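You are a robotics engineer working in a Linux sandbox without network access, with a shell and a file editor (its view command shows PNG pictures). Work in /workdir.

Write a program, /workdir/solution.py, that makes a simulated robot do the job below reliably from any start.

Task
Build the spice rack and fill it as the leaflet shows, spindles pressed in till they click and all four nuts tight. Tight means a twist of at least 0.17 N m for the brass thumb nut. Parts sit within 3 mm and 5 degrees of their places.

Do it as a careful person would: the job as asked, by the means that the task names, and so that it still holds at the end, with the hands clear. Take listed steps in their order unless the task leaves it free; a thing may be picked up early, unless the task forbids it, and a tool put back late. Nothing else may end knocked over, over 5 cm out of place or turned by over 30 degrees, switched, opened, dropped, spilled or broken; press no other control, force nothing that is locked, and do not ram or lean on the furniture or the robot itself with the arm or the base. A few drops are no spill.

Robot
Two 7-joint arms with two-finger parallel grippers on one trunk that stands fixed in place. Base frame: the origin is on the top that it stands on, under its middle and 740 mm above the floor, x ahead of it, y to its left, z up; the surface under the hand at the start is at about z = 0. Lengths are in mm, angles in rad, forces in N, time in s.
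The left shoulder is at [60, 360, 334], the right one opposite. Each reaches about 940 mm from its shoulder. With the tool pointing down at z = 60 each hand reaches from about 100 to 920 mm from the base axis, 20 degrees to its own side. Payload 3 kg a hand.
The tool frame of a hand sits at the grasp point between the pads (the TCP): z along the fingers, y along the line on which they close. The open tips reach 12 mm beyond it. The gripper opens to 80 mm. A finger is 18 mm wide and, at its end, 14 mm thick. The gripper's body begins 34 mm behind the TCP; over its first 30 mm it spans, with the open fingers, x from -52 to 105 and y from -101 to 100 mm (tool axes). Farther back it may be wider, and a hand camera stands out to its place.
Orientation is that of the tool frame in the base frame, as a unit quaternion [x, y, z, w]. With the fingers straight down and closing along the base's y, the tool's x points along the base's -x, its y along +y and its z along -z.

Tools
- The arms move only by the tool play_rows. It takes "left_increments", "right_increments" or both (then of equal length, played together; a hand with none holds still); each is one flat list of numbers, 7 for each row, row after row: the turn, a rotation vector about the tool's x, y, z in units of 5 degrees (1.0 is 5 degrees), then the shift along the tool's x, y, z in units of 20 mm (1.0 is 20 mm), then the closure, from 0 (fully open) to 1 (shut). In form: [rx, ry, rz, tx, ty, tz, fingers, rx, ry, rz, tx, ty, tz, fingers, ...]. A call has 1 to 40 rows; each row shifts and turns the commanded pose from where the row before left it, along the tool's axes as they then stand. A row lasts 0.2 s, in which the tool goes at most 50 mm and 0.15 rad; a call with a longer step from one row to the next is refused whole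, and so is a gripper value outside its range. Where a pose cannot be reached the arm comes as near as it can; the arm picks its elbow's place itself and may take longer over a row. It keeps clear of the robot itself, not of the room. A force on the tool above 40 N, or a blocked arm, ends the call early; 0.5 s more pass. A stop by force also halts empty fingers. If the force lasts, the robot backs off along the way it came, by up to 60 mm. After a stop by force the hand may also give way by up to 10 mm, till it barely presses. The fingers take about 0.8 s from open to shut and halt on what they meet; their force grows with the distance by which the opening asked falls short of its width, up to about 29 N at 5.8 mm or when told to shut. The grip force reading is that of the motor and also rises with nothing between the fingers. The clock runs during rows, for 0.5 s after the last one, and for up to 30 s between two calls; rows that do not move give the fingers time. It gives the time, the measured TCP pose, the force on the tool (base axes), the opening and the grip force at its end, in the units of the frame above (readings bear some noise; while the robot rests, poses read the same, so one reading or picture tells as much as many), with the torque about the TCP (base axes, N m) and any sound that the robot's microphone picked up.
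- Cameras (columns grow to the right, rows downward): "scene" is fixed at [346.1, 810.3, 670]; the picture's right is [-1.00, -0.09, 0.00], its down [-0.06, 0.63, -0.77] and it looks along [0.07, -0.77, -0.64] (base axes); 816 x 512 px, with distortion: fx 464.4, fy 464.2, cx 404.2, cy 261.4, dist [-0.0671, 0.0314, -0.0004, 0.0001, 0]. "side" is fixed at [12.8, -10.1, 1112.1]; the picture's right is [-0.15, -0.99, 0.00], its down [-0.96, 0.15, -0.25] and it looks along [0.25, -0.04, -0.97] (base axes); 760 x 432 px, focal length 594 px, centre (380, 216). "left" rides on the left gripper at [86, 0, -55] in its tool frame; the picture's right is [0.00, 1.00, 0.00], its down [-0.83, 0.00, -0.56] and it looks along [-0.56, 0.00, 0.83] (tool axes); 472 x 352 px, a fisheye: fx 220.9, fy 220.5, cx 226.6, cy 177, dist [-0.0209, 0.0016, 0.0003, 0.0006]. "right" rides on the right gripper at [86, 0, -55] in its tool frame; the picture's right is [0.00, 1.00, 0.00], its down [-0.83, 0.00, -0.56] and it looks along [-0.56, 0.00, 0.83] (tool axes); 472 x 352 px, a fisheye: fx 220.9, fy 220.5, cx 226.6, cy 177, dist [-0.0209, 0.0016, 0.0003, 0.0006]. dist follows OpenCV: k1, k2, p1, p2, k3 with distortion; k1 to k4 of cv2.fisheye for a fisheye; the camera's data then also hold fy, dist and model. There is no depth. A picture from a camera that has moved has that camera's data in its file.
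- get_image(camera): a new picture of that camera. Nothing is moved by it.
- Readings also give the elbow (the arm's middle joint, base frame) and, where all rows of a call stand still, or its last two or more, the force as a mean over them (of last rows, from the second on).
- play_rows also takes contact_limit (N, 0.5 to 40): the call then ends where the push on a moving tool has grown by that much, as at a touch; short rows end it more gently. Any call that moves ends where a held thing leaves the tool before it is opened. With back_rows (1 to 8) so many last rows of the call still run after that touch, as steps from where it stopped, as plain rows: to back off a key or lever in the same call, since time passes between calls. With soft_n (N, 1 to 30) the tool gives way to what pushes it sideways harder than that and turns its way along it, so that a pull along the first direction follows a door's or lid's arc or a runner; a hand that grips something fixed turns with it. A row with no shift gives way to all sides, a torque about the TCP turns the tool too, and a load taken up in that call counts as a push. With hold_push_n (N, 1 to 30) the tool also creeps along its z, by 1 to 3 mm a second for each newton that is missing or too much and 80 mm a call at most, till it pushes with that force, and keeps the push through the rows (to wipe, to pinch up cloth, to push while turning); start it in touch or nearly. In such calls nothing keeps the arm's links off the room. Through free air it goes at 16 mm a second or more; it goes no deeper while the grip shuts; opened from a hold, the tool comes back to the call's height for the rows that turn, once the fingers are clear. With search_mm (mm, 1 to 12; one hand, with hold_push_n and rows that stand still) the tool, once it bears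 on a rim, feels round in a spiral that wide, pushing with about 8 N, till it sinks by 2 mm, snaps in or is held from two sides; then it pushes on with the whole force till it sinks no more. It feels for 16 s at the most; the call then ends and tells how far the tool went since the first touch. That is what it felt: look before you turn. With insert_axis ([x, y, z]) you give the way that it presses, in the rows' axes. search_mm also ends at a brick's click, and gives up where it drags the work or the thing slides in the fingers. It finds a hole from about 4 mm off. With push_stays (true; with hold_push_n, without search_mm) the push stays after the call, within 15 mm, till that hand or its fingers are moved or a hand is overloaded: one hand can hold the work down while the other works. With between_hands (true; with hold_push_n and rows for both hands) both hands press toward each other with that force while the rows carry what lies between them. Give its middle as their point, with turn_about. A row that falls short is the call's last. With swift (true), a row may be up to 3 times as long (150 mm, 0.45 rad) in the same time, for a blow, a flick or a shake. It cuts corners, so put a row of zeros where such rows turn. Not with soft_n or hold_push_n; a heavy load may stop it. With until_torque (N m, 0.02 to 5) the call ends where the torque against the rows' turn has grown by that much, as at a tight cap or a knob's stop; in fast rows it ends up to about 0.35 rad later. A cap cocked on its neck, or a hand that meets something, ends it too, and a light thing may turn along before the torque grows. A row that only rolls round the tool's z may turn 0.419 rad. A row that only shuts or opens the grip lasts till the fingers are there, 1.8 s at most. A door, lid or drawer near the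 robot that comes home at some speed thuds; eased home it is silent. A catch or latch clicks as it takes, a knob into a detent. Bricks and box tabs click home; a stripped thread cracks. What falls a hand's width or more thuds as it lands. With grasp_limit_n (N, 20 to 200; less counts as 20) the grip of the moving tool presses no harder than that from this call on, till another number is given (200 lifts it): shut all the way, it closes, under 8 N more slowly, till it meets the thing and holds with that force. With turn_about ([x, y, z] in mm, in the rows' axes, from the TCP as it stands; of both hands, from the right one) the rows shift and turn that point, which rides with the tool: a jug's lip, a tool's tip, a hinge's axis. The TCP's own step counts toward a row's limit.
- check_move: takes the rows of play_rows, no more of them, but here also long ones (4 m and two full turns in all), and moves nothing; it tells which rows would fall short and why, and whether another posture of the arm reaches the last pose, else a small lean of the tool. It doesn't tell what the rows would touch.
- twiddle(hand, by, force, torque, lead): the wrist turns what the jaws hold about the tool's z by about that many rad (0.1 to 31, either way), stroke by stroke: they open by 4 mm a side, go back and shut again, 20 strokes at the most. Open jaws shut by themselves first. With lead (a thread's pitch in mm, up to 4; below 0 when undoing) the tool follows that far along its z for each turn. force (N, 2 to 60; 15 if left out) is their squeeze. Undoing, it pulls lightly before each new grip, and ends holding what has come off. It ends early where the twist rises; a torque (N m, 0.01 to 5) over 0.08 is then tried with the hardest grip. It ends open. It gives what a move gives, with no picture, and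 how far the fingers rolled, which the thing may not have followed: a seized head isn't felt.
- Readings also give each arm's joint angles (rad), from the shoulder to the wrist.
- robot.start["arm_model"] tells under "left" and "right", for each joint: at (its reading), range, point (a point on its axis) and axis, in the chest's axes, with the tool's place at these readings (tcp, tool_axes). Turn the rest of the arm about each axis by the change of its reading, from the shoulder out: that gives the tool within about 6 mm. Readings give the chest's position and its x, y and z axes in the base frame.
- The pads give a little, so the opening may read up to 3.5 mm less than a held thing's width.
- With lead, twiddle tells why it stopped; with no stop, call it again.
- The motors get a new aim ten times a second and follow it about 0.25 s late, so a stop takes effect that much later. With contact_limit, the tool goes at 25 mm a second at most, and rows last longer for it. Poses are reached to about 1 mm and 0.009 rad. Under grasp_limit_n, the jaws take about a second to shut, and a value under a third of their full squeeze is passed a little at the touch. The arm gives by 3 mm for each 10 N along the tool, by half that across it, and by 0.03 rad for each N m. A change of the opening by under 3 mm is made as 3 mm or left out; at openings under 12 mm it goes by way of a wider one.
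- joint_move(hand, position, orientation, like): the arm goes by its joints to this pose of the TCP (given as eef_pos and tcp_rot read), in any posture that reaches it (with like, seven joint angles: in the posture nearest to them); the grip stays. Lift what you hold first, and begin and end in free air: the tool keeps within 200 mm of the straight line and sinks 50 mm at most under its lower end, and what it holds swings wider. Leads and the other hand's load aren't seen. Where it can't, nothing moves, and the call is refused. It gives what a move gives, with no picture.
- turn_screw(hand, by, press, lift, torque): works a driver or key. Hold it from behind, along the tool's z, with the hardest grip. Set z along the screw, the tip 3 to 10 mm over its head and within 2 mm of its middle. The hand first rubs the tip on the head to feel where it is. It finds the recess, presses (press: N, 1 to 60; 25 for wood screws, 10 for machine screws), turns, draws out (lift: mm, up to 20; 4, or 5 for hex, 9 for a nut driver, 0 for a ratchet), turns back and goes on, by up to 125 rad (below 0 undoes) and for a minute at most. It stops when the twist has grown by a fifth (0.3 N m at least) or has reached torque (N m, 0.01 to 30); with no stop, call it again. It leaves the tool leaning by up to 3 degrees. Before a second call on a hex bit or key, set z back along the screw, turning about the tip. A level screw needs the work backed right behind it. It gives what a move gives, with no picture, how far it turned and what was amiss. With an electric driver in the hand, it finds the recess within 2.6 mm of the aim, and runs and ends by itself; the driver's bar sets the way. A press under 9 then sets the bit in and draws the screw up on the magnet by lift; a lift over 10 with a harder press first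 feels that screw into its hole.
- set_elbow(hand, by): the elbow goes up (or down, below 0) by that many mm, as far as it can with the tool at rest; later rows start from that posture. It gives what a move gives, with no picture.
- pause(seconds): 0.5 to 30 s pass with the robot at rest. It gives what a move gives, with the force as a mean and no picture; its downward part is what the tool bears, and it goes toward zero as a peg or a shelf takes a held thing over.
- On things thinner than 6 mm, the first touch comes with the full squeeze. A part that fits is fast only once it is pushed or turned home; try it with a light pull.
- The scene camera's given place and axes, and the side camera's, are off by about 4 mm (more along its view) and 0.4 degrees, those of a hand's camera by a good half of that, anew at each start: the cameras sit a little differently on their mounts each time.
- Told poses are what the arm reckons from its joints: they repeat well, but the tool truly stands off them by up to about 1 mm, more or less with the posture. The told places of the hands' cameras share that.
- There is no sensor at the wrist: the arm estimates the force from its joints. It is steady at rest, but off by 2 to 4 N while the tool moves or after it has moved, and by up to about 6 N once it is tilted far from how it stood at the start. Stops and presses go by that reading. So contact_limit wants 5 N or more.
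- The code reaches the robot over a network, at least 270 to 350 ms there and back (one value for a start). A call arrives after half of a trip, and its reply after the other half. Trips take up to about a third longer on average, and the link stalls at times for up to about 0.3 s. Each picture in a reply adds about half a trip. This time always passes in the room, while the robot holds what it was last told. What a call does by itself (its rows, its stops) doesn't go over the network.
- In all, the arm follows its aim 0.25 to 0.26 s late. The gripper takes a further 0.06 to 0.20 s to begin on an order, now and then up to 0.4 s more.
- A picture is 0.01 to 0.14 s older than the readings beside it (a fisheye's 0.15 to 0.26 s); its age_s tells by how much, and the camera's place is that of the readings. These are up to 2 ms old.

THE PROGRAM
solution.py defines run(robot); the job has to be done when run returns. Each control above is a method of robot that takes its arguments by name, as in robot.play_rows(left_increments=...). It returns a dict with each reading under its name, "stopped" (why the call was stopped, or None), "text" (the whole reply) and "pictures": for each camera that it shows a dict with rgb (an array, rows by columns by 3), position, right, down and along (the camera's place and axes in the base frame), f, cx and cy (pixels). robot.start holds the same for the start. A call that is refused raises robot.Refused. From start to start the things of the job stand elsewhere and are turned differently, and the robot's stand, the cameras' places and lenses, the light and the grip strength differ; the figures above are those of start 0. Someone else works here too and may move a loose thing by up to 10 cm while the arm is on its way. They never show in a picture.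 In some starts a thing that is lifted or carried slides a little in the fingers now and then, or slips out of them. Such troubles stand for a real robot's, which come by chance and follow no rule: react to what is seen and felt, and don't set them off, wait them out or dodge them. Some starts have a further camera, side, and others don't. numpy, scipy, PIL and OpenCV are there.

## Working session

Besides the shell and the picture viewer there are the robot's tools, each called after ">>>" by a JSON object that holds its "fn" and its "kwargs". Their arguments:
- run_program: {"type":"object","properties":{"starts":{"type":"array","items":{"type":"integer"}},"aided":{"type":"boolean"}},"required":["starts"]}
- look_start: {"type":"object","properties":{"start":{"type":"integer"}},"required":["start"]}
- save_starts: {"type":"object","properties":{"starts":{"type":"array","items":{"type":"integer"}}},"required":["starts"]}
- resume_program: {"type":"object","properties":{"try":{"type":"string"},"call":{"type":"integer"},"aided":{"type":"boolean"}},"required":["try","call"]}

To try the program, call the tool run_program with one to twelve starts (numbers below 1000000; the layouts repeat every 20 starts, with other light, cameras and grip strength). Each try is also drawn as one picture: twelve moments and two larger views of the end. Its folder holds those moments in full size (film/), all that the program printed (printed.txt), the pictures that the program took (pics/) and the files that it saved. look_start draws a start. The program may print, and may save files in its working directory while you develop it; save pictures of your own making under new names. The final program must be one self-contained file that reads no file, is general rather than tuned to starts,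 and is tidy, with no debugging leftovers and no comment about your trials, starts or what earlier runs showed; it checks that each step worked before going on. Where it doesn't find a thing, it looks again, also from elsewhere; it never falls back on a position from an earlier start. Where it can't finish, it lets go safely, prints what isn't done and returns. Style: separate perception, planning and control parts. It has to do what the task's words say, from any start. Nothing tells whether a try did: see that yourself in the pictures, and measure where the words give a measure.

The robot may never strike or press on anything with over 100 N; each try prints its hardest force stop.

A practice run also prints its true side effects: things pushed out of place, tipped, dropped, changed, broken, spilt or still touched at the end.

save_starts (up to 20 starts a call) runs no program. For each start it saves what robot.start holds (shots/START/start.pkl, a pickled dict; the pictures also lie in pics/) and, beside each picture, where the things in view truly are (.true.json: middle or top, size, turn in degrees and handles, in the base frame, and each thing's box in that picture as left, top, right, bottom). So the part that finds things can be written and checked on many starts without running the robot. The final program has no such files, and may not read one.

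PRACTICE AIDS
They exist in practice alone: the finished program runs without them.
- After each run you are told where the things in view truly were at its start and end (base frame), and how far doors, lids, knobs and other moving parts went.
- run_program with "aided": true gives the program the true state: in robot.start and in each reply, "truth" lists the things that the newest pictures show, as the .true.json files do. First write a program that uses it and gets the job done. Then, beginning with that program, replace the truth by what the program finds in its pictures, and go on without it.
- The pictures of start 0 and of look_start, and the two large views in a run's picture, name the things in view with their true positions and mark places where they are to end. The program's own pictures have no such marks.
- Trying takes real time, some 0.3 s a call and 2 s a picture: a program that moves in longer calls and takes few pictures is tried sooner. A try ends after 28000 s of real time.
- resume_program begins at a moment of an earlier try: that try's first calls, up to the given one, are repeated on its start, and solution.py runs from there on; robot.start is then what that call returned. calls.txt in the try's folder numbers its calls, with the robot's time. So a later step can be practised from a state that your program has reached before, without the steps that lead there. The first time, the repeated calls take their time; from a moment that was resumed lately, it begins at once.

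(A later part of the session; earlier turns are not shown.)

```bash
cd /workdir && cat src/f_grasps.py
```

```text
# ======================================================================================================
# Planning: grasps and transfers
# ======================================================================================================

DOWN = turn(y=np.pi)
CEILING = 108.0
TABLE_HALF_WIDTH = 420.0
TILTS = (0.0, 0.12, 0.24, 0.36, 0.48, 0.62, 0.76, 0.9, 1.1, 1.3, 1.5)


def raised(frame, height):
    return shift(z=height) @ frame


def tips_below(tilt):
    """How far the fingertips reach below the TCP of a hand that tilts about the line on which its jaws close."""
    return 12 * np.cos(tilt) + 9 * abs(np.sin(tilt))


class Hold:
    """How a kind of part is held: the TCP's height on it, the jaws' reading, and the freedom that is left.

    `turns` counts the turns about z that leave the part as it is, and `offsets` maps places along the
    part to how unwelcome they are. The hand may tilt about the line on which its jaws close. `further`
    lists grasps of last resort, each as offset, height, tilt and cost.
    """

    def __init__(self, height, width, turns, offsets, most_tilt, yaws=(0.0,), spare=18.0, further=()):
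        self.width, self.wide, self.loose = width, width + spare, width + spare - 5
        self.turns = np.array([turn(z=2 * np.pi * i / turns) for i in range(turns)])
        tilts = sorted({sign * tilt for tilt in TILTS for sign in (1, -1) if tilt <= most_tilt})
        choices = [(x, max(height, 1.5 + tips_below(t)), t, cost + 2.5 * abs(t)) for x, cost in offsets.items() for t in tilts]
        choices += further
        self.grasps = np.array([on_table(x, 0, yaw, z) @ DOWN @ turn(y=t) for x, z, t, _ in choices for yaw in yaws])
        self.costs = np.repeat([cost for *_, cost in choices], len(yaws))


RAIL_HOLD = Hold(13.5, 19.3, 2, {0: 0, -25: 0.5, 25: 0.5, -50: 1.2, 50: 1.2, -85: 3.0, 85: 3.0, -110: 5.0, 110: 5.0}, 0.9)
HOLDS = {
    'shelf': Hold(24.5, 12.5, 1, {0: 0}, 0.24, yaws=(np.pi / 2, -np.pi / 2), spare=27),
    'back board': Hold(50, 8.6, 2, {-28: 0, 0: 0.4, 28: 0.6, -55: 0.6, 55: 1.0, -85: 2.0, 85: 2.0}, 0.9),
    'spindle': Hold(54, 12.8, 24, {0: 0}, 0.9),
    'end board': Hold(44, 21.6, 2, {0: 0, -16: 0.5, 16: 0.5, -37: 3.0, 37: 3.0}, 1.3),
    'grooved rail': RAIL_HOLD,
    'bored rail': RAIL_HOLD,
    'nut': Hold(14, 20.6, 24, {0: 0}, 0.9, further=[(x, 21.2, 1.0, 3 + x / 4) for x in (2, 5, 8)]),
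    **{f'{colour} jar': Hold(85, 43.5, 24, {0: 0}, 1.5) for colour in COLOURS},
}


UNSTEADY = ('back board', 'spindle')


class Seat:
    """Where a kind of part belongs on the shelf.

    `entry` tells how far above that it meets what it goes into, and `resting` how far above that it
    comes to rest before it is pressed or turned home.
    """

    def __init__(self, kind, place, entry, resting=0.0):
        self.kind, self.place, self.entry, self.resting = kind, place, entry, resting


def seats_of(jar_order):
    """The leaflet's steps, in their order."""
    return [Seat('back board', shift(0, STUD_Y, 12), 6),
            *(Seat('spindle', shift(x, -STUD_Y, 8), 10, 1.5) for x in SPINDLE_X),
            *(Seat('end board', on_table(x, 0, np.pi / 2, SHELF_TOP), 71) for x in (STUD_X, -STUD_X)),
            Seat('grooved rail', shift(0, STUD_Y, 68), 21), Seat('bored rail', shift(0, -STUD_Y, 68), 21),
            *(Seat('nut', shift(x * STUD_X, y * STUD_Y, 78), 11, 6) for x, y in ((1, 1), (-1, -1), (1, -1), (-1, 1))),
            *(Seat(f'{colour} jar', shift(x, 0, 10), 8) for colour, x in zip(jar_order, POCKET_X))]


class Stop:
    """One end of a transfer: the part's pose, and the arm's postures above it and at it."""

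    def __init__(self, cost, frame=None, postures=None):
        self.cost, self.frame, self.postures = cost, frame, postures


def stops_at(space, frames, grasps, opening, least_lift, near=None):
    """For each grasp, the easiest way down to a part that may stand in any of the poses."""
    hand = hand_spheres(opening)
    tools = frames @ grasps[:, None]
    costs = 2 * shortfall(space.hand_gaps(tools.reshape(-1, 4, 4), hand), 1.4, 8).reshape(tools.shape[:2])
    postures, strains = np.zeros(costs.shape + (2, 7)), np.full(costs.shape, np.inf)
    for lift, extra in ((max(CEILING - frames[0, 2, 3], least_lift), 0.0), (least_lift, 1.0)):
        wanted = np.isfinite(costs) & (strains.min(1, keepdims=True) > 2 * extra)
        if wanted.any():
            found, strain = space.reach(np.stack([raised(tools[wanted], lift), tools[wanted]], 1), hand)
            better = strain + extra < strains[wanted]
            postures[wanted] = np.where(better[:, None, None], found, postures[wanted])
            strains[wanted] = np.minimum(strain + extra, strains[wanted])
    costs += strains
    order = costs if near is None else costs + 0.25 * posture_distance(postures[:, :, 0], near)
    return [Stop(costs[i, j], frames[j], postures[i, j]) for i, j in enumerate(order.argmin(1))]


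class Transfer:
    """One arm takes a thing and sets it down: at its seat, or for the time being on the table."""

    def __init__(self, arm, thing, grasp, start, end, cost, seat=None):
        self.arm, self.thing, self.grasp, self.start, self.end = arm, thing, grasp, start, end
        self.cost, self.seat = cost, seat


def bother_of_moving(thing):
    return 0.8 + thing.shape[0].half[0] / 70


def cheapest(options):
    options = [option for option in options if option is not None and np.isfinite(option.cost)]
    return min(options, key=lambda option: option.cost, default=None)


class Planner:
    """Chooses arms, grasps and places to put things by, from what is believed about the table."""

    def __init__(self, arms, bench):
        self.arms, self.bench = arms, bench

    def space(self, arm, *without, alone=False):
        return Space(arm.chain, arm.other.chain, self.bench.solids(*without), None if alone else arm.other.body())

    def stops(self, arm, thing, frame, grasps, opening, seat=None, without=(), near=None):
        """The ways down to a thing, if it stood at the frame."""
        hold = HOLDS[thing.kind]
        space = self.space(arm, thing, *without, alone=True)
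        space.things += [s.moved(frame) for s in thing.shape[thing.kind == 'shelf':]]
        found = stops_at(space, frame @ hold.turns, grasps, opening, max(seat.entry + 14, 36) if seat else 36, near)
        if seat and seat.kind == 'nut':
            for stop, grasp in zip(found, grasps):
                stop.cost += self._twirling(space, stop, grasp) if np.isfinite(stop.cost) else 0
        return found

    @staticmethod
    def _twirling(space, stop, grasp):
        """The strain of turning the hand all round over a stud, which takes an upright hand."""
        if tilt_of(DOWN @ grasp) > 0.11:
            return np.inf
        postures = np.tile(stop.postures[1], (16, 1))
        postures[:, 6] = np.linspace(space.chain.low[6], space.chain.high[6], 16)
        of_hand, _, spare = space.gaps(postures, hand_spheres(36))
        return float(shortfall(of_hand.min(), 1.0, 1.5) + 1.5 * shortfall(spare.min(), 6, 35))

    def transfer(self, things, goal, seat=None, without=(), arms=None):
        """The easiest way for one arm to bring one of the things straight to the goal."""
        hold, best = HOLDS[things[0].kind], None
        for low, high in ((-1, 0.65), (0.65, 1.7), (1.7, np.inf)):
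            chosen = np.flatnonzero((hold.costs > low) & (hold.costs <= high))
            if seat and seat.kind == 'nut':
                chosen = chosen[hold.costs[chosen] == 0]
            for arm in arms or self.arms:
                if not len(chosen) or best and best.cost < low + 0.6:
                    continue
                ends = self.stops(arm, things[0], goal, hold.grasps[chosen], hold.loose, seat, without)
                usable = [(i, end) for i, end in zip(chosen, ends) if hold.costs[i] + end.cost < (best.cost if best else np.inf)]
                for thing in things if usable else ():
                    starts = self.stops(arm, thing, thing.frame, hold.grasps[[i for i, _ in usable]], hold.wide,
                                        thing.seat, without)
                    best = cheapest([best] + [Transfer(arm, thing, hold.grasps[i], start, end, hold.costs[i] + start.cost + end.cost, seat)
                                              for (i, end), start in zip(usable, starts)])
        return best

    def _table_poses(self, thing):
        """Poses for a thing on the table before the robot, the spheres that it fills there, and how unhandy each is."""
        yaws = [0.0] if thing.shape[0].is_round else yaw_of(thing.frame) + np.arange(-6, 6) * np.pi / 12
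        frames = np.array([on_table(x, y, yaw) for yaw in yaws for x in range(160, 560, 20) for y in range(-400, 401, 20)])
        spheres = thing.shape[0].spheres(25)
        centres = spheres[:, :3] @ frames[:, :3, :3].transpose(0, 2, 1) + frames[:, None, :3, 3]
        reach = np.array([np.linalg.norm(frames[:, :2, 3] - arm.chain.shoulder[:2], axis=1) for arm in self.arms])
        costs = ((np.maximum(330 - reach, 0) + np.maximum(reach - 640, 0)).sum(0) / 100
                 + np.linalg.norm(frames[:, :2, 3] - (330, 0), axis=1) / 700)
        kept = (np.abs(centres[..., 1]) + spheres[:, 3]).max(1) < TABLE_HALF_WIDTH
        return frames[kept], (centres[kept], spheres[:, 3]), costs[kept]

    @staticmethod
    def _best_apart(frames, costs, count):
        best = []
        while len(best) < count and np.isfinite(costs.min()):
            best.append(frames[costs.argmin()])
            alike = np.abs(frames[:, :2, 0] @ best[-1][:2, 0]) > 0.8
            costs[alike & (np.linalg.norm(frames[:, :2, 3] - best[-1][:2, 3], axis=1) < 70)] = np.inf
        return best

    def free_spots(self, thing, count, shun=()):
        """Poses for a thing on the open table, the roomiest and handiest first."""
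        frames, spheres, costs = self._table_poses(thing)
        costs += 2 * shortfall(gap_to_solids(*spheres, self.bench.solids(thing) + self.bench.fixed + list(shun)), 22, 110)
        return self._best_apart(frames, costs, count)

    def has_room(self, thing, frame):
        spheres = thing.shape[0].moved(frame).spheres(25)
        return gap_to_solids(spheres[None, :, :3], spheres[:, 3], self.bench.solids(thing))[0] > 5

    def sites(self, count):
        """Poses for the shelf that leave a hand room to turn over each stud, even if parts have to make way."""
        bench = self.bench
        frames, spheres, costs = self._table_poses(bench.shelf)
        studs = np.array([(x, y, 130) for x in (-STUD_X, STUD_X) for y in (-STUD_Y, STUD_Y)])
        studs = studs @ frames[:, :3, :3].transpose(0, 2, 1) + frames[:, None, :3, 3]
        costs += (2 * shortfall(gap_to_solids(studs, 145.0, bench.fixed + bench.leaflet.solids()), 0, 70)
                  + shortfall(gap_to_solids(*spheres, bench.solids(bench.shelf, *bench.loose())), 25, 90))
        for thing in bench.loose():
            costs += bother_of_moving(thing) * (1 - 0.9 * ramp(gap_to_solids(*spheres, thing.solids()), 22, 23))
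        return self._best_apart(frames, costs, count)

    def in_the_way(self, site):
        """The loose parts that stand on a site for the shelf."""
        spheres = self.bench.shelf.shape[0].moved(site).spheres(25)
        return [thing for thing in self.bench.loose() if gap_to_solids(spheres[None, :, :3], spheres[:, 3], thing.solids()) < 17]

    def aside(self, thing, shun=()):
        """A transfer of a loose thing to a free spot."""
        best = None
        for spot in self.free_spots(thing, 5, shun):
            best = cheapest([best, self.transfer([thing], spot)])
            if best and best.end.cost < 1.5:
                break
        return best

    def relay(self, things, seat, bound):
        """A first leg to a free spot from where the thing can be brought to its seat, if both cost less than the bound."""
        best = None
        for spot in self.free_spots(things[0], 6):
            second = self.transfer([Thing(seat.kind, spot)], self.bench.shelf.frame @ seat.place, seat)
            first = second and second.cost < bound - 1.5 and self.transfer(things, spot)
            if first and first.cost + second.cost + 1.5 < bound:
                best, bound = first, first.cost + second.cost + 1.5
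                if second.cost < 1.5 and first.end.cost < 1.5:
                    break
        return best

    def clearing(self, things, goals, seat=None, shun=()):
        """A transfer that takes a loose thing out of the way, so that one of the things gets to one of the goals."""
        places = [thing.frame for thing in things] + goals[:1]
        distances = {other: min(other.solids()[0].distance(place[:3, 3]) for place in places) for other in self.bench.loose()}
        for other in sorted(distances, key=distances.get):
            if other not in things and distances[other] < 240:
                if any(self.transfer(things, goal, None if index else seat, [other]) for index, goal in enumerate(goals)):
                    radius = max(distances[other] + 50, 130)
                    best = self.aside(other, [*shun, *(cylinder(radius, (0, 50), None, *place[:2, 3]) for place in places)])
                    if best:
                        return best
        return None

    def next_transfer(self, seat):
        """What to do next so that the seat gets its part."""
        things = [thing for thing in self.bench.of(seat.kind) if not thing.fitted]
        things = [thing for thing in things if thing.support is self.bench.shelf] or things
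        goal = self.bench.shelf.frame @ seat.place
        direct = self.transfer(things, goal, seat)
        if direct and direct.cost < 3 or seat.kind in UNSTEADY:
            return direct or self.clearing(things, [goal], seat)
        return (self.relay(things, seat, direct.cost if direct else np.inf) or direct
                or self.clearing(things, [goal] + self.free_spots(things[0], 2), seat))

    def hardship(self, frame, seats, bound):
        """How hard the rack would be to build on a shelf at the frame; infinite once that passes the bound."""
        shelf, total = self.bench.shelf, 0.0
        place, shelf.place = shelf.place, frame
        for seat in seats[11:7:-1] + seats[5::-1]:
            thing, hold = self.bench.of(seat.kind)[0], HOLDS[seat.kind]
            if thing.support is None:
                easy = hold.costs < 0.7
                cost = min(stop.cost + extra for arm in self.arms for extra, stop in zip(hold.costs[easy], self.stops(
                    arm, thing, frame @ seat.place, hold.grasps[easy], hold.loose, seat, self.bench.loose())))
            else:
                transfer = self.transfer(self.bench.of(seat.kind), frame @ seat.place, seat, self.bench.loose())
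                cost = transfer.cost if transfer else np.inf
            total += max(cost - 1.5, 0)
            if total >= bound:
                break
        shelf.place = place
        return total if total < bound else np.inf

    def better_site(self, seats):
        """Where the shelf has to go for the hands to get at it, or None if it may stay."""
        shelf, best = self.bench.shelf, None
        bound = self.hardship(shelf.frame, seats, np.inf) - 4
        note(f'hardship {bound + 4:.1f}', 2)
        for site in self.sites(8) if bound > 0 else ():
            bother = sum(map(bother_of_moving, self.in_the_way(site)))
            if bother < bound and self.transfer([shelf], site, without=self.bench.loose()):
                hardship = bother + self.hardship(site, seats, bound - bother)
                note(f'  site {np.round(site[:2, 3])} {np.degrees(yaw_of(site)):.0f} {bother:.1f} {hardship:.1f}', 3)
                if hardship < bound:
                    best, bound = site, hardship - 1
        return best

    def towards_site(self, site):
        """What to do next so that the shelf gets to the site."""
        shelf = self.bench.shelf
        shun = [shelf.shape[0].grown(15).moved(site)]
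        for thing in self.in_the_way(site):
            return self.aside(thing, shun) or self.clearing([thing], self.free_spots(thing, 2, shun), shun=shun)
        return self.transfer([shelf], site) or self.clearing([shelf], [site], shun=shun)

    def hemmed_in(self, seats):
        """A transfer that takes a part away from where the growing rack would shut it in."""
        bench = self.bench
        loose = bench.loose()
        for thing in loose:
            if bench.shelf.solids()[0].distance(thing.frame[:3, 3]) < 140:
                hold = HOLDS[thing.kind]
                rack = [Thing(seat.kind, seat.place, bench.shelf) for seat in seats[:[s.kind for s in seats].index(thing.kind)]]
                bench.things += rack
                later = min(stop.cost + extra for arm in self.arms for extra, stop in zip(
                    hold.costs, self.stops(arm, thing, thing.frame, hold.grasps, hold.wide, None, loose)))
                del bench.things[-len(rack):]
                if later > 3.5:
                    best = self.aside(thing)
                    if best and best.cost < later - 1:
                        return best
        return None


# ======================================================================================================
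# Planning: travel and places to look from
# ======================================================================================================

UNSEEN = [box((-100, 800), 2000, (0, 130)), box((440, 800), 2000, (0, 270))]
LOOKOUTS = [[(170, 50), (400, 90), (400, 330), (350, 560), (130, 650)],
            [(280, -40), (470, 200), (280, 220), (300, 430), (480, 470), (240, 660), (0, 620)]]
LOOKOUT_HEIGHT = 420.0


class Navigator:
    """Finds routes for the arms, and postures from which to look."""

    def __init__(self, bench):
        self.bench, self.random = bench, np.random.default_rng(0)

    def space(self, arm):
        unseen = UNSEEN if self.bench.leaflet.missing else []
        return Space(arm.chain, arm.other.chain, self.bench.solids() + unseen, arm.other.body())

    def route(self, arm, goal):
        """Keeps above the height of all parts and well clear of everything, as far as there is a way to."""
        high, hand = self.space(arm), arm.hand()
        lowest = (arm.chain.spheres([arm.posture, goal], hand)[1][..., 2] - hand[:, 3]).min()
        if lowest > CEILING - 18:
            high.things.append(box((-200, 800), 2000, (0, CEILING - 25)))
        for space, margins in ((high, (25, 30, 15)), (self.space(arm), (20, 25, 8)), (self.space(arm), (12, 16, 2))):
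            route = space.route(arm.posture, goal, hand, margins, self.random)
            if route:
                return route
        return None

    def ways_aside(self, arm, postures, hand):
        """Postures for the other arm that leave room for these, the best first; none if there is room."""
        def room(spheres):
            return min(gap_to_spheres(*spheres_of, spheres[None, :, :3], spheres[:, 3]).min(), 130)

        other = arm.other
        spheres_of = np.concatenate(arm.chain.spheres(postures, hand), 1), np.append(arm.chain.body[:, 3], hand[:, 3])
        rests = resting_postures(other.chain)
        rooms = np.array([room(other.chain.filled(rest, other.hand())) for rest in rests])
        if other.tool[2, 3] > 380 and room(other.body()) > rooms.max() - 8:
            return []
        return rests[np.argsort(4 * np.arange(len(rests)) - rooms)]

    def lookout(self, arm, x, y):
        """A posture that has the camera look straight down from high above a spot, or None."""
        heading = np.arctan2(y - arm.chain.shoulder[1], x - arm.chain.shoulder[0])
        turns = np.array([0, 0.8, -0.8])
        tools = [[on_table(x, y, heading + np.pi / 2 + angle, LOOKOUT_HEIGHT) @ turn(x=np.pi) @ inverse(arm.lens.seat)]
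                 for angle in turns]
        postures, strains = self.space(arm).reach(tools, arm.hand())
        best = (strains + np.abs(turns)).argmin()
        return postures[best, 0] if np.isfinite(strains[best]) else None

    def _ease(self, space, postures, hand):
        return space.strain(postures, hand) + 2 * shortfall(space.gaps(postures, hand)[0], 10, 20)

    def round_of(self, arm, frame):
        """Four postures above a thing that differ only by the wrist's turn."""
        space, hand, chain = self.space(arm), arm.hand(), arm.chain
        space.other = None
        heading = np.arctan2(*(frame[:2, 3] - chain.shoulder[:2])[::-1])
        choices = np.array(list(itertools.product((0, 70, -70), (0, 70, -70), (0, 0.3, -0.3, 0.55))))
        tools = [[on_table(*frame[:2, 3], heading, 160 + 60 * abs(tilt)) @ shift(x, y) @ DOWN @ turn(y=tilt)] for x, y, tilt in choices]
        postures, strains = space.reach(tools, hand)
        rounds = np.repeat(postures, 4, 1)
        rounds[..., 6] = (chain.low[6] + chain.high[6]) / 2 + np.array([-2.2, -0.75, 0.75, 2.2])
        costs = strains + self._ease(space, rounds.reshape(-1, 7), hand).reshape(-1, 4).max(1) + np.abs(choices) @ (0.01, 0.01, 2)
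        return rounds[costs.argmin()] if np.isfinite(costs.min()) else []

    def side_view(self, arm, posture, target):
        """A posture near the given one from which the camera sees a point from another side, or None."""
        space, chain = self.space(arm), arm.chain
        choices = np.array(list(itertools.product((1.57, -1.57, 1.05, -1.05, 2.1, -2.1), (0, 60))))
        tools = np.array([raised(chain.forward(posture)[0], height) @ turn(z=angle) for angle, height in choices])
        seeds = posture + np.outer(choices[:, 0], np.eye(7)[6]) * np.sign(chain.axes[6] @ chain.tool[:3, 2])
        postures, reached = chain.solve(tools, np.clip(seeds, chain.low, chain.high))
        eyes = (tools @ arm.lens.seat)[:, :3, 3]
        hidden = [nearest_hit(eye, unit(target - eye)[None], space.things)[0] < np.linalg.norm(target - eye) - 30 for eye in eyes]
        costs = (self._ease(space, postures, arm.hand()) + np.abs(np.abs(choices[:, 0]) - 1.57) + choices[:, 1] / 200
                 + 0.15 * posture_distance(postures, arm.posture) + 1.5 * np.array(hidden) + np.where(reached, 0, np.inf))
        return postures[costs.argmin()] if np.isfinite(costs.min()) else None
```

```bash
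cd /workdir && cat src/g_control.py
```

```text
# ======================================================================================================
# Control
# ======================================================================================================

class Setback(Exception):
    """A step did not work; it may be tried again after a new look."""


class Refusal(Setback):
    """The robot would not make a move."""


class Arm:
    """One arm: its readings, its moves and its camera."""

    def __init__(self, robot, name, readings):
        self.robot, self.name, self.readings = robot, name, readings
        model = robot.start['arm_model'][name]
        self.chain = Chain(model, np.array(robot.start['chest position'], float))
        self.lens = Lens(robot.start['pictures'][name], self.tool)
        self.aim = self.tool
        self.closure = 0.0
        self.other, self.load, self.sounds = None, None, []

    def reading(self, name):
        return np.array(self.readings[f'{self.name}_{name}'], float)

    @property
    def tool(self):
        return pose(self.reading('eef_pos'), Rotation.from_quat(self.reading('tcp_rot')).as_matrix())

    @property
    def posture(self):
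        return self.reading('joint angles')

    @property
    def opening(self):
        return float(self.reading('opening'))

    def hand(self):
        """The hand and what it holds, as spheres in the tool frame."""
        return np.concatenate([hand_spheres(self.opening)] + [solid.spheres() for solid in self.held()])

    def held(self):
        return self.load.solids() if self.load else []

    def body(self):
        return self.chain.filled(self.posture, self.hand())

    def call(self, control, **arguments):
        try:
            reply = getattr(self.robot, control)(**arguments)
        except self.robot.Refused as refusal:
            raise Refusal(f'{control} was refused: {refusal}')
        self.readings.update(reply)
        self.sounds.append(str(reply.get('heard') or ''))
        return reply

    def heard_click(self):
        return any('snap' in sound or 'click' in sound for sound in self.sounds)

    def play(self, poses, **options):
        """Leads the tool through the poses, one row each; tells whether a touch that the options ask for ended that."""
        for first in range(0, len(poses), 40):
            rows = []
            for goal in poses[first:first + 40]:
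                step = inverse(self.aim) @ goal
                rows += [*rotation_vector(step[:3, :3]) / np.radians(5), *step[:3, 3] / 20, self.closure]
                self.aim = goal
            reply = self.call('play_rows', **{f'{self.name}_increments': [float(v) for v in rows]}, **options)
            distance, angle = apart(self.aim, self.tool)
            fell_short = 'out of reach' in reply['text'] and (distance > 2.5 or angle > 0.03)
            if reply['stopped'] or fell_short:
                self.aim = self.tool
                if options and reply['stopped'] and 'held thing' not in reply['stopped']:
                    return True
                raise Setback(f'the {self.name} hand did not get there: {reply["stopped"] or "out of reach"}')
        return False

    def line(self, goal, step=30.0, **options):
        """Moves the tool straight to a pose, by at most `step` in each row; tells what `play` tells."""
        start = self.aim
        spin = rotation_vector(start[:3, :3].T @ goal[:3, :3])
        count = int(max(apart(start, goal)[0] / step, np.linalg.norm(spin) / 0.12)) + 1
        shares = np.arange(1, count + 1) / count
        return self.play([pose(start[:3, 3] + s * (goal[:3, 3] - start[:3, 3]), (start @ turn(*s * spin))[:3, :3])
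                          for s in shares], **options)

    def follow(self, postures):
        """Goes by the joints through the postures, in legs that keep the tool near their chords.

        A leg that cannot be finished is gone back along, so that the arm is not left in a tight place.
        """
        for goal in postures:
            start = self.posture
            path = self.chain.forward(np.linspace(start, goal, 9))[:, :3, 3]
            bow = np.linalg.norm(path - np.linspace(path[0], path[-1], 9), axis=1).max()
            legs = np.linspace(start, goal, int(max(np.sqrt(bow / 45), np.abs(goal - start)[:6].max() / 1.6)) + 2)
            for before, posture in zip(legs, legs[1:]):
                try:
                    self._swing(posture)
                except Setback:
                    self.chain.failed.append(self.posture)
                    with suppress(Setback):
                        self._swing(before)
                    raise

    def _swing(self, posture):
        tool = self.chain.forward(posture)[0]
        try:
            reply = self.call('joint_move', hand=self.name, position=tool[:3, 3].tolist(), like=posture.tolist(),
                              orientation=Rotation.from_matrix(tool[:3, :3]).as_quat().tolist())
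        except Refusal:
            way = self.chain.forward(np.linspace(self.posture, posture, 60))
            pace = max(apart(*pair)[0] / 25 + apart(*pair)[1] / 0.12 for pair in zip(way, way[1:]))
            self.play(way[::-max(int(1 / max(pace, 0.01)), 1)][::-1])
            return
        self.aim = tool
        if reply['stopped'] or apart(tool, self.tool)[0] > 8:
            self.aim = self.tool
            raise Setback(f'the {self.name} arm did not get there: {reply["stopped"] or "out of reach"}')

    def open_to(self, width):
        self.closure = float(np.clip(1 - width / 80, 0, 1))
        self.play([self.aim])

    def look(self):
        picture = self.call('get_image', camera=self.name)['pictures'][self.name]
        own = self.body()[:(self.chain.links <= 3).sum()]
        return View(picture, self.lens, self.tool, self.opening, np.concatenate([own, self.other.body()]), self.held())

    def feel_in(self, push, radius):
        """Feels round in a spiral for the hole that the held thing rests beside."""
        self.play([self.aim] * 2, hold_push_n=push, search_mm=radius, insert_axis=(-self.aim[2, :3]).tolist())
        self.aim = self.tool

    def twiddle(self, by, torque, **options):
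        """Turns what stands between the jaws; tells whether the twist rose to the torque, and how far the fingers rolled."""
        reply = self.call('twiddle', hand=self.name, by=by, torque=torque, **options)
        self.aim, self.closure = self.tool, 1 - self.opening / 80
        if reply['stopped'] and 'twist' not in reply['stopped']:
            raise Setback(f'the turning was stopped: {reply["stopped"]}')
        return bool(reply['stopped']), abs(float(reply.get('fingers rolled') or 0))
```

```bash
cd /workdir && cat src/h_job.py; cat dev/devlog.py
```

```text
# ======================================================================================================
# The job
# ======================================================================================================

ATTEMPTS = 7
RUN_DOWN_TORQUE, FINAL_TORQUES, THREAD_ANGLE = 0.12, (0.26, 0.22, 0.19), 46.0


class Changed(Setback):
    """The table or the load is not as the plan took it to be."""


class Blocked(Setback):
    """The load cannot be set down where it was meant to go."""


@contextmanager
def blaming(arm, stop):
    """Makes later plans shun the stop's posture if the moves there go wrong."""
    try:
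        yield
    except Changed:
        raise
    except Setback:
        arm.chain.failed.append(stop.postures[1])
        raise


class Job:
    """Carries out the leaflet's steps and checks each of them."""

    def __init__(self, robot):
        readings = dict(robot.start)
        self.arms = left, right = [Arm(robot, name, readings) for name in ('left', 'right')]
        left.other, right.other = right, left
        self.bench = Bench(POLE + left.chain.stand + right.chain.stand)
        self.planner, self.navigator = Planner(self.arms, self.bench), Navigator(self.bench)
        self.seats, self.filled, self.misfits, self.berth = seats_of(COLOURS), [], 0, None

    # Getting about and looking

    def go(self, arm, posture):
        if np.abs(arm.posture - posture).max() > 0.01:
            route = self.navigator.route(arm, posture)
            if route is None:
                raise Setback(f'the {arm.name} arm finds no way')
            arm.follow(route)

    def make_way(self, arm, postures):
        for rest in self.navigator.ways_aside(arm, postures, arm.hand()):
            route = self.navigator.route(arm.other, rest)
            if route is not None:
                return arm.other.follow(route)

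    def view_from(self, arm, posture):
        """The view from a posture, in a list that is empty if the arm cannot get there."""
        route = None if posture is None else self.navigator.route(arm, posture)
        if route is None:
            return []
        arm.follow(route)
        return [arm.look()]

    def look_round(self, arm, stop, point):
        """Looks at a point from the side, and then from above the stop, where the arm stays."""
        views = self.view_from(arm, self.navigator.side_view(arm, stop.postures[0], point))
        self.go(arm, stop.postures[0])
        return views + [arm.look()]

    def survey(self, wanted):
        """Looks over the table from above, and from further places as long as a wanted thing is missing."""
        views = []
        for spots in LOOKOUTS:
            for arm in self.arms:
                side = np.sign(arm.chain.shoulder[1])
                self.make_way(arm, [resting_postures(arm.chain)[5]])
                for x, y in spots:
                    views += self.view_from(arm, self.navigator.lookout(arm, x, side * y))
            self.bench.take_stock(views, wanted)
            if not any(thing.missing for thing in wanted):
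                return views
        raise Setback('not found: ' + ', '.join(thing.kind for thing in wanted if thing.missing))

    def get_bearings(self):
        """Finds everything, and learns from the shelf how each hand's camera truly sits."""
        bench = self.bench
        for arm in self.arms:
            arm.line(raised(arm.tool, max(LOOKOUT_HEIGHT - arm.tool[2, 3], 0)), 45)
        views = self.survey(bench.landmarks)
        close = []
        for arm in self.arms[::-1]:
            postures = self.navigator.round_of(arm, bench.shelf.frame)
            if len(postures):
                self.make_way(arm, postures)
                own = [view for posture in postures for view in self.view_from(arm, posture)]
                if own:
                    self.relocate(own, bench.shelf)
                    bench.calibrate(own)
                close += own
        bench.refine(bench.loose(), views)
        bench.take_stock(views, bench.things)
        if bench.missing():
            views += self.survey(bench.things)
        bench.tell_apart(close or views, views)
        self.seats = seats_of(bench.jar_order)
        return True

    def relocate(self, views, target, point=None):
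        """Brings the bench up to date from the views; nothing that they should show may be gone."""
        for thing in self.bench.follow_up(views, target, point):
            raise Changed(f'the {thing.kind} is not where it was')

    def confirm(self, arm, planned, tool, opening, thing):
        """Makes sure that a pose of the tool, as the last look has it, is still near the plan and free."""
        distance, angle = apart(planned, tool)
        gap = self.planner.space(arm, thing).hand_gaps(tool[None], hand_spheres(opening))[0]
        if distance > 15 or angle > 0.15 or gap < 0.5:
            raise Changed('the way down is not as planned')

    # Taking up and setting down

    def approach(self, transfer):
        """Lowers the open jaws round a thing, after a look at how it stands; gives the pose that they were to take."""
        arm, thing, stop, hold = transfer.arm, transfer.thing, transfer.start, HOLDS[transfer.thing.kind]
        self.make_way(arm, [*stop.postures, *transfer.end.postures])
        if abs(arm.opening - hold.wide) > 3:
            arm.open_to(hold.wide)
        planned = stop.frame @ transfer.grasp
        grasp = inverse(thing.frame) @ planned
        views = self.look_round(arm, stop, planned[:3, 3])
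        self.relocate(views, thing.root, planned[:3, 3])
        self.bench.examine(thing, views)
        tool = thing.frame @ grasp
        self.confirm(arm, planned, tool, hold.wide, thing)
        arm.line(raised(tool, arm.aim[2, 3] - tool[2, 3]))
        if arm.line(tool, 10, contact_limit=12) and apart(tool, arm.tool)[0] > 3:
            self.bench.not_there(thing)
            raise Setback(f'the fingers met something above the {thing.kind}')
        return tool

    def take(self, transfer):
        arm, thing = transfer.arm, transfer.thing
        tool = self.approach(transfer)
        self.grip(arm, thing)
        miss = inverse(arm.tool) @ tool
        note(f'  grip {arm.opening:.1f} miss {np.round(miss[:3, 3], 1)}', 3)
        self.berth = (thing.support, thing.place, thing.seat)
        self.bench.things.remove(thing)
        thing.place = shift(miss[0, 3], 0, miss[2, 3]) @ turn(y=rotation_vector(miss[:3, :3])[1]) @ inverse(transfer.grasp)
        thing.support, thing.seat, arm.load = None, None, thing
        arm.line(raised(arm.aim, 20), 6)
        self.rise(arm, transfer.start)

    def grip(self, arm, thing):
        arm.open_to(0)
        if abs(arm.opening - HOLDS[thing.kind].width) > 3:
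            note(f'  grip {arm.opening:.1f}', 3)
            self.bench.not_there(thing)
            raise Setback(f'the jaws did not close on the {thing.kind}')
        thing.fallen = False

    def check_grip(self, arm):
        """Gives up a load that has left the jaws."""
        if arm.load and arm.opening < HOLDS[arm.load.kind].width - 5:
            thing, arm.load = arm.load, None
            self.bench.let_fall(thing, arm.tool @ thing.place, *self.berth)
            raise Changed(f'the {thing.kind} slipped out of the jaws')

    def measure_load(self, arm, views):
        """Sees whether the held part has slid or swung in the jaws."""
        place = self.bench.place_in_hand(arm.load, views)
        if place is not None:
            arm.load.place = place
            for view in views:
                view.load = arm.held()

    def bring(self, arm, goal, seat=None):
        """Carries the load over its goal and looks; gives the stop there and the pose that the part is to take."""
        thing, bench, opening = arm.load, self.bench, HOLDS[arm.load.kind].loose
        grasp = inverse(thing.place)
        stop = self.planner.stops(arm, thing, goal, grasp[None], opening, seat, near=arm.posture)[0]
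        if not np.isfinite(stop.cost):
            raise Blocked(f'the {thing.kind} cannot be set down as it is held')
        variant = inverse(bench.shelf.frame) @ stop.frame if seat else None
        point = raised(stop.frame, seat.entry if seat else 0)[:3, 3]
        with blaming(arm, stop):
            self.make_way(arm, stop.postures)
            views = self.look_round(arm, stop, point)
        self.check_grip(arm)
        self.measure_load(arm, views)
        self.relocate(views, bench.shelf if seat else None, point)
        frame = bench.shelf.frame @ variant if seat else stop.frame
        self.confirm(arm, stop.frame @ grasp, frame @ inverse(thing.place), opening, thing)
        return stop, frame

    def lower(self, arm, frame, entry):
        """Lets the load down till it bears on something."""
        tool = frame @ inverse(arm.load.place)
        arm.line(raised(tool, arm.aim[2, 3] - tool[2, 3]))
        if not arm.line(raised(tool, entry + 10), 10, contact_limit=12):
            way = np.concatenate([np.arange(entry + 6, 7, -5), np.arange(6, -4.5, -2)])
            arm.play([raised(tool, height) for height in way], contact_limit=8)
        self.check_grip(arm)
        note(f'  down {np.round((inverse(frame) @ arm.tool @ arm.load.place)[:3, 3], 1)}', 3)

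    @staticmethod
    def height(arm, frame):
        """How far above the frame the load stands."""
        return (arm.tool @ arm.load.place)[2, 3] - frame[2, 3]

    def let_go(self, arm, place, support=None, seat=None):
        thing, arm.load = arm.load, None
        thing.place, thing.support, thing.seat = place, support, seat
        self.bench.things.append(thing)
        arm.aim = raised(arm.tool, 0.5)
        arm.open_to(HOLDS[thing.kind].loose)
        return thing

    def rise(self, arm, stop):
        arm.line(raised(arm.aim, max(arm.chain.forward(stop.postures[0])[0, 2, 3] - arm.aim[2, 3], 5)), 20)
        self.check_grip(arm)

    def put_by(self, arm, spot):
        """Sets the load down on the table."""
        stop, frame = self.bring(arm, spot)
        if not self.planner.has_room(arm.load, frame):
            raise Blocked('the spot on the table is taken')
        with blaming(arm, stop):
            self.lower(arm, frame, 0)
        if self.height(arm, frame) > 12:
            self.rise(arm, stop)
            raise Blocked('the spot on the table is not free')
        self.let_go(arm, frame)
        self.rise(arm, stop)

    def unload(self, arm):
        """Puts the load down on any free spot."""
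        for spot in self.planner.free_spots(arm.load, 8):
            with suppress(Blocked):
                return self.put_by(arm, spot)
        raise Setback(f'there is no place for the {arm.load.kind}')

    # Building

    def insert(self, arm, seat):
        """Puts the load into its seat and makes it fast there; a part that will not go in is put by, to be taken anew."""
        shelf = self.bench.shelf
        stop, frame = self.bring(arm, shelf.frame @ seat.place, seat)
        self.berth = (shelf, raised(seat.place, seat.resting), seat)
        with blaming(arm, stop):
            arm.sounds.clear()
            self.lower(arm, frame, seat.entry)
            went_in = self.click_home(arm, frame, seat) if seat.kind == 'spindle' else self.settle(arm, frame, seat)
        if not went_in:
            self.misfits += 1
            arm.chain.failed.append(stop.postures[1])
            self.rise(arm, stop)
            if seat.kind != 'spindle':
                self.unload(arm)
            raise Setback(f'the {seat.kind} did not go in')
        thing = self.let_go(arm, self.berth[1], shelf, seat)
        self.make_fast(arm, thing, stop)

    def feel_down(self, arm, frame, enough):
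        """Feels for the way in wherever the load rests on a rim, till it is low enough or gets no lower."""
        before = np.inf
        while enough < self.height(arm, frame) < before - 1.5:
            before = self.height(arm, frame)
            arm.feel_in(10, min(4 + 2 * self.misfits, 9))
            if self.height(arm, frame) > enough:
                arm.line(raised(arm.aim, -self.height(arm, frame) - 3), 4, contact_limit=8)
            self.check_grip(arm)
            note(f'  felt {np.round((inverse(frame) @ arm.tool @ arm.load.place)[:3, 3], 1)}', 2)

    def settle(self, arm, frame, seat):
        """Tells whether the load has come down on its seat."""
        self.feel_down(arm, frame, seat.resting + 1.3)
        return -3.5 < self.height(arm, frame) - seat.resting < 2.4

    def click_home(self, arm, frame, seat):
        """Presses a spindle whose peg has found its hole; tells whether it clicked."""
        self.feel_down(arm, frame, seat.entry - 3)
        for force in (25, 34):
            if not arm.heard_click() and self.height(arm, frame) < seat.entry - 3:
                arm.line(raised(arm.aim, -self.height(arm, frame) - 12), 2, contact_limit=force)
                note(f'  pushed {self.height(arm, frame):.1f}', 3)
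        return arm.heard_click()

    def tighten(self, arm):
        """Runs down the nut between the jaws, and tightens it with as high a torque as the pads will carry."""
        middle, left = arm.tool[:3, 3], THREAD_ANGLE
        for _ in range(8):
            firm, angle = arm.twiddle(min(left, 16.0), RUN_DOWN_TORQUE, lead=1.0)
            left -= angle
            note(f'  nut {THREAD_ANGLE - left:.1f} {np.round(arm.tool[:3, 3] - middle, 1)}', 3)
            if firm and any(arm.twiddle(0.5, torque)[0] for torque in FINAL_TORQUES):
                return
            if left < 0.5:
                break
            arm.line(shift(*np.clip(middle - arm.tool[:3, 3], -3, 3)[:2]) @ arm.aim)
        raise Setback('the nut did not come tight')

    def make_fast(self, arm, thing, stop):
        """Finishes a step whose part is in its seat, between the open jaws."""
        if thing.kind == 'nut':
            with blaming(arm, stop):
                self.tighten(arm)
        thing.place, thing.fitted = thing.seat.place, True
        self.filled.append(thing.seat)
        self.rise(arm, stop)

    def carry_out(self, transfer):
        note(f'{transfer.thing.kind} by {transfer.arm.name} cost {transfer.cost:.1f} tilt {tilt_of(DOWN @ transfer.grasp):.1f} x {transfer.grasp[0, 3]:.0f}' + ('' if transfer.seat else f' to {np.round(transfer.end.frame[:2, 3])}'), 2)
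        arm, thing = transfer.arm, transfer.thing
        if thing.kind == 'nut' and thing.seat and thing.seat is transfer.seat:
            with blaming(arm, transfer.start):
                self.approach(transfer)
                self.grip(arm, thing)
            return self.make_fast(arm, thing, transfer.start)
        with blaming(arm, transfer.start):
            self.take(transfer)
        if transfer.seat:
            self.insert(arm, transfer.seat)
        else:
            self.put_by(arm, transfer.end.frame)

    # The order of the work

    def persist(self, step):
        """Repeats a step, getting clear after each setback, till it says that it is done."""
        setbacks = 0
        for _ in range(4 * ATTEMPTS):
            try:
                if step():
                    return
            except Setback as setback:
                note(f'SETBACK {setback}', 1)
                setbacks += 0.4 if isinstance(setback, Changed) else 1
                if setbacks >= ATTEMPTS:
                    raise
                self.get_clear()
        raise Setback('too many moves were needed')

    def get_clear(self):
        """Opens jaws that hold nothing, and lifts both hands above the parts."""
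        for arm in self.arms:
            with suppress(Setback):
                self.check_grip(arm)
            with suppress(Setback):
                arm.aim = arm.tool
                if not arm.load and arm.closure > 0.95:
                    arm.open_to(max(arm.opening + 14, 30))
                hand = arm.hand()
                lowest = (carry(arm.tool, hand[:, :3])[:, 2] - hand[:, 3]).min()
                if lowest < CEILING - 15:
                    arm.line(raised(arm.aim, CEILING - lowest), 15)

    def regroup(self):
        """Empties the hands and finds what has gone astray."""
        for arm in self.arms:
            if arm.load:
                self.unload(arm)
        if self.bench.missing():
            self.survey(self.bench.things)

    def move_shelf(self, site):
        self.regroup()
        transfer = self.planner.towards_site(site)
        if transfer:
            self.carry_out(transfer)
        return transfer is None or transfer.thing is self.bench.shelf

    def free_parts(self):
        self.regroup()
        transfer = self.planner.hemmed_in(self.seats)
        if transfer:
            self.carry_out(transfer)
        return transfer is None

    def fill(self, seat):
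        if seat not in self.filled:
            bearer = next((arm for arm in self.arms if arm.load and arm.load.kind == seat.kind), None)
            if bearer:
                if self.bench.missing():
                    self.survey(self.bench.things)
                try:
                    self.insert(bearer, seat)
                except Blocked:
                    self.unload(bearer)
            else:
                self.regroup()
                transfer = self.planner.next_transfer(seat)
                if transfer is None:
                    raise Setback(f'no hand gets the {seat.kind} to its place')
                self.carry_out(transfer)
        return seat in self.filled

    def work(self):
        self.persist(self.get_bearings)
        site = self.planner.better_site(self.seats)
        with suppress(Setback):
            if site is not None:
                self.persist(lambda: self.move_shelf(site))
            self.persist(self.free_parts)
        for seat in self.seats:
            self.get_clear()
            self.persist(lambda: self.fill(seat))
            self.misfits = 0
            for arm in self.arms:
                arm.chain.failed.clear()

    def withdraw(self):
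        """Puts down whatever is still held, and takes both hands away from the table."""
        for arm in 3 * self.arms:
            self.get_clear()
            with suppress(Setback):
                if arm.load:
                    self.unload(arm)
                self.go(arm, resting_postures(arm.chain)[0])


def run(robot):
    job = Job(robot)
    try:
        job.work()
    except Setback as setback:
        print(f'Stopped, because {setback}.')
    finally:
        job.withdraw()
        undone = [seat.kind for seat in job.seats if seat not in job.filled]
        print('Not done: ' + ', '.join(undone) if undone else 'The rack is built and filled.')


class _Log:
    def __init__(s, robot):
        import time, pickle, glob
        s._r = robot; s.start = robot.start; s.Refused = robot.Refused; s.items = []; s.t0 = time.time(); s.n = 0; s.old = []; s.lines = []
        replay = globals().get('REPLAY')
        if replay:
            s.start, items = pickle.load(open(glob.glob(f'/workdir/runs/{replay[0]}/log.pkl')[0], 'rb')); s.old = items[:replay[1]]
        s.quiet = bool(s.old); s.out = open('notes.txt', 'w'); s.keep = open('log.stream', 'wb'); pickle.dump(s.start, s.keep)
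    def __getattr__(s, name):
        import pickle
        def f(**k):
            s.n += 1
            try: r = getattr(s._r, name)(**k)
            except s._r.Refused as e:
                pickle.dump((name, k, str(e)), s.keep); note(f'REFUSED {name} {str(e)[:150]}', 3); raise
            pickle.dump((name, k, r if name == 'get_image' else {a: b for a, b in r.items() if a != 'pictures'}), s.keep); s.keep.flush()
            s.time = r.get('time') or s.time
            if name == 'get_image': s.truth = r.get('truth') or []
            extra = [l for l in r['text'].split('\n') if l and not l.startswith(('time', 'left_', 'right_', 'chest', 'left joints', 'right joints', 'taken', 'truth', 'stops so far'))]
            if r.get('stopped') and r['stopped'] not in ' '.join(extra): extra.append('stopped: ' + r['stopped'])
            extra = [e for e in extra if 'by as much as was asked' not in e]
            if extra: note(f'    {name}: ' + ' | '.join(extra).replace('the twist at the wrist rose to the torque asked for','torque').replace('the commanded pose now lies on the row\'s line, as far along as the tool got','')[:400], 3)
            return r
        return f


_run = run
def run(robot):
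    import time, pickle
    global note
    log = _Log(robot); log.time = 0
    def note(text, level=1):
        log.out.write(f'[{log.n} {log.time or 0:.0f}s] {text}\n'); log.out.flush()
        if level <= LEVEL: print(f'[{log.n}] {text}'[:110])
    states = open('states.stream', 'wb'); follow = Bench.follow_up; stock = Bench.take_stock
    def keep(self, tag, views, target=None):
        pickle.dump((log.n, tag, len(views), self.things.index(target) if target else None, [(t.kind, t.place, t.support and t.support.kind, t.missing, t.fitted) for t in self.things],
                     [(v.lens.error, [(s.frame, s.half, s.is_round, s.colour) for s in v.load]) for v in views]), states); states.flush()
    def follow_up(self, views, target, point=None): keep(self, 'follow', views, target); r = follow(self, views, target, point); target and check(target, target.frame, np.eye(4)); return r
    def take_stock(self, views, w): stock(self, views, w); keep(self, 'stock', views)
    Bench.follow_up, Bench.take_stock = follow_up, take_stock
    NAMES = {'rack shelf board': 'shelf', 'gallery spindle': 'spindle', 'brass thumb nut': 'nut', 'paprika jar': 'red jar', 'turmeric jar': 'yellow jar', 'oregano jar': 'green jar', 'pepper jar': 'black jar'}
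    def check(*a):
        try: check1(*a)
        except Exception as e: note(f'check failed {e!r}', 3)
    def check1(thing, frame, axes):
        kind = thing.kind
        if kind == 'holder': kind, frame = 'back board', frame @ shift(z=16)
        T = [t for t in log.truth if NAMES.get(t['name'], t['name']) == kind]
        if T:
            mid = (frame @ shift(z=T[0]['size'][2] / 2))[:3, 3]; t = min(T, key=lambda t: np.linalg.norm(mid - t['centre']))
            d = (t['yaw'] + 90 * (kind == 'end board') - np.degrees(yaw_of(frame)) + 90) % 180 - 90
            if np.linalg.norm(mid - t['centre']) < 60: note(f'  TRUE {"held " if axes[2, 2] < 0.9 else ""}{kind} {np.round((t["centre"] - mid) @ axes[:3, :3], 1)} tilt {t["tilt"]}' + ('' if SHAPES[kind][0].is_round else f' yaw {d:.1f}'), 3)
    measure = Job.measure_load
    def measure_load(self, arm, views):
        check(arm.load, arm.tool @ arm.load.place, on_table(0, 0, np.arctan2(-arm.tool[0, 1], arm.tool[1, 1])) @ DOWN)
        pickle.dump((log.n, 'load', len(views), arm.load.kind, arm.load.place), states)
        return measure(self, arm, views)
    Job.measure_load = measure_load
    try: _run(log)
    except Exception:
        import traceback; print(traceback.format_exc()[-700:]); note(traceback.format_exc(), 3)
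    print('calls %d sim %.0f real %.0f cpu %.0f' % (log.n, log.time or 0, time.time() - log.t0, time.process_time()))
```

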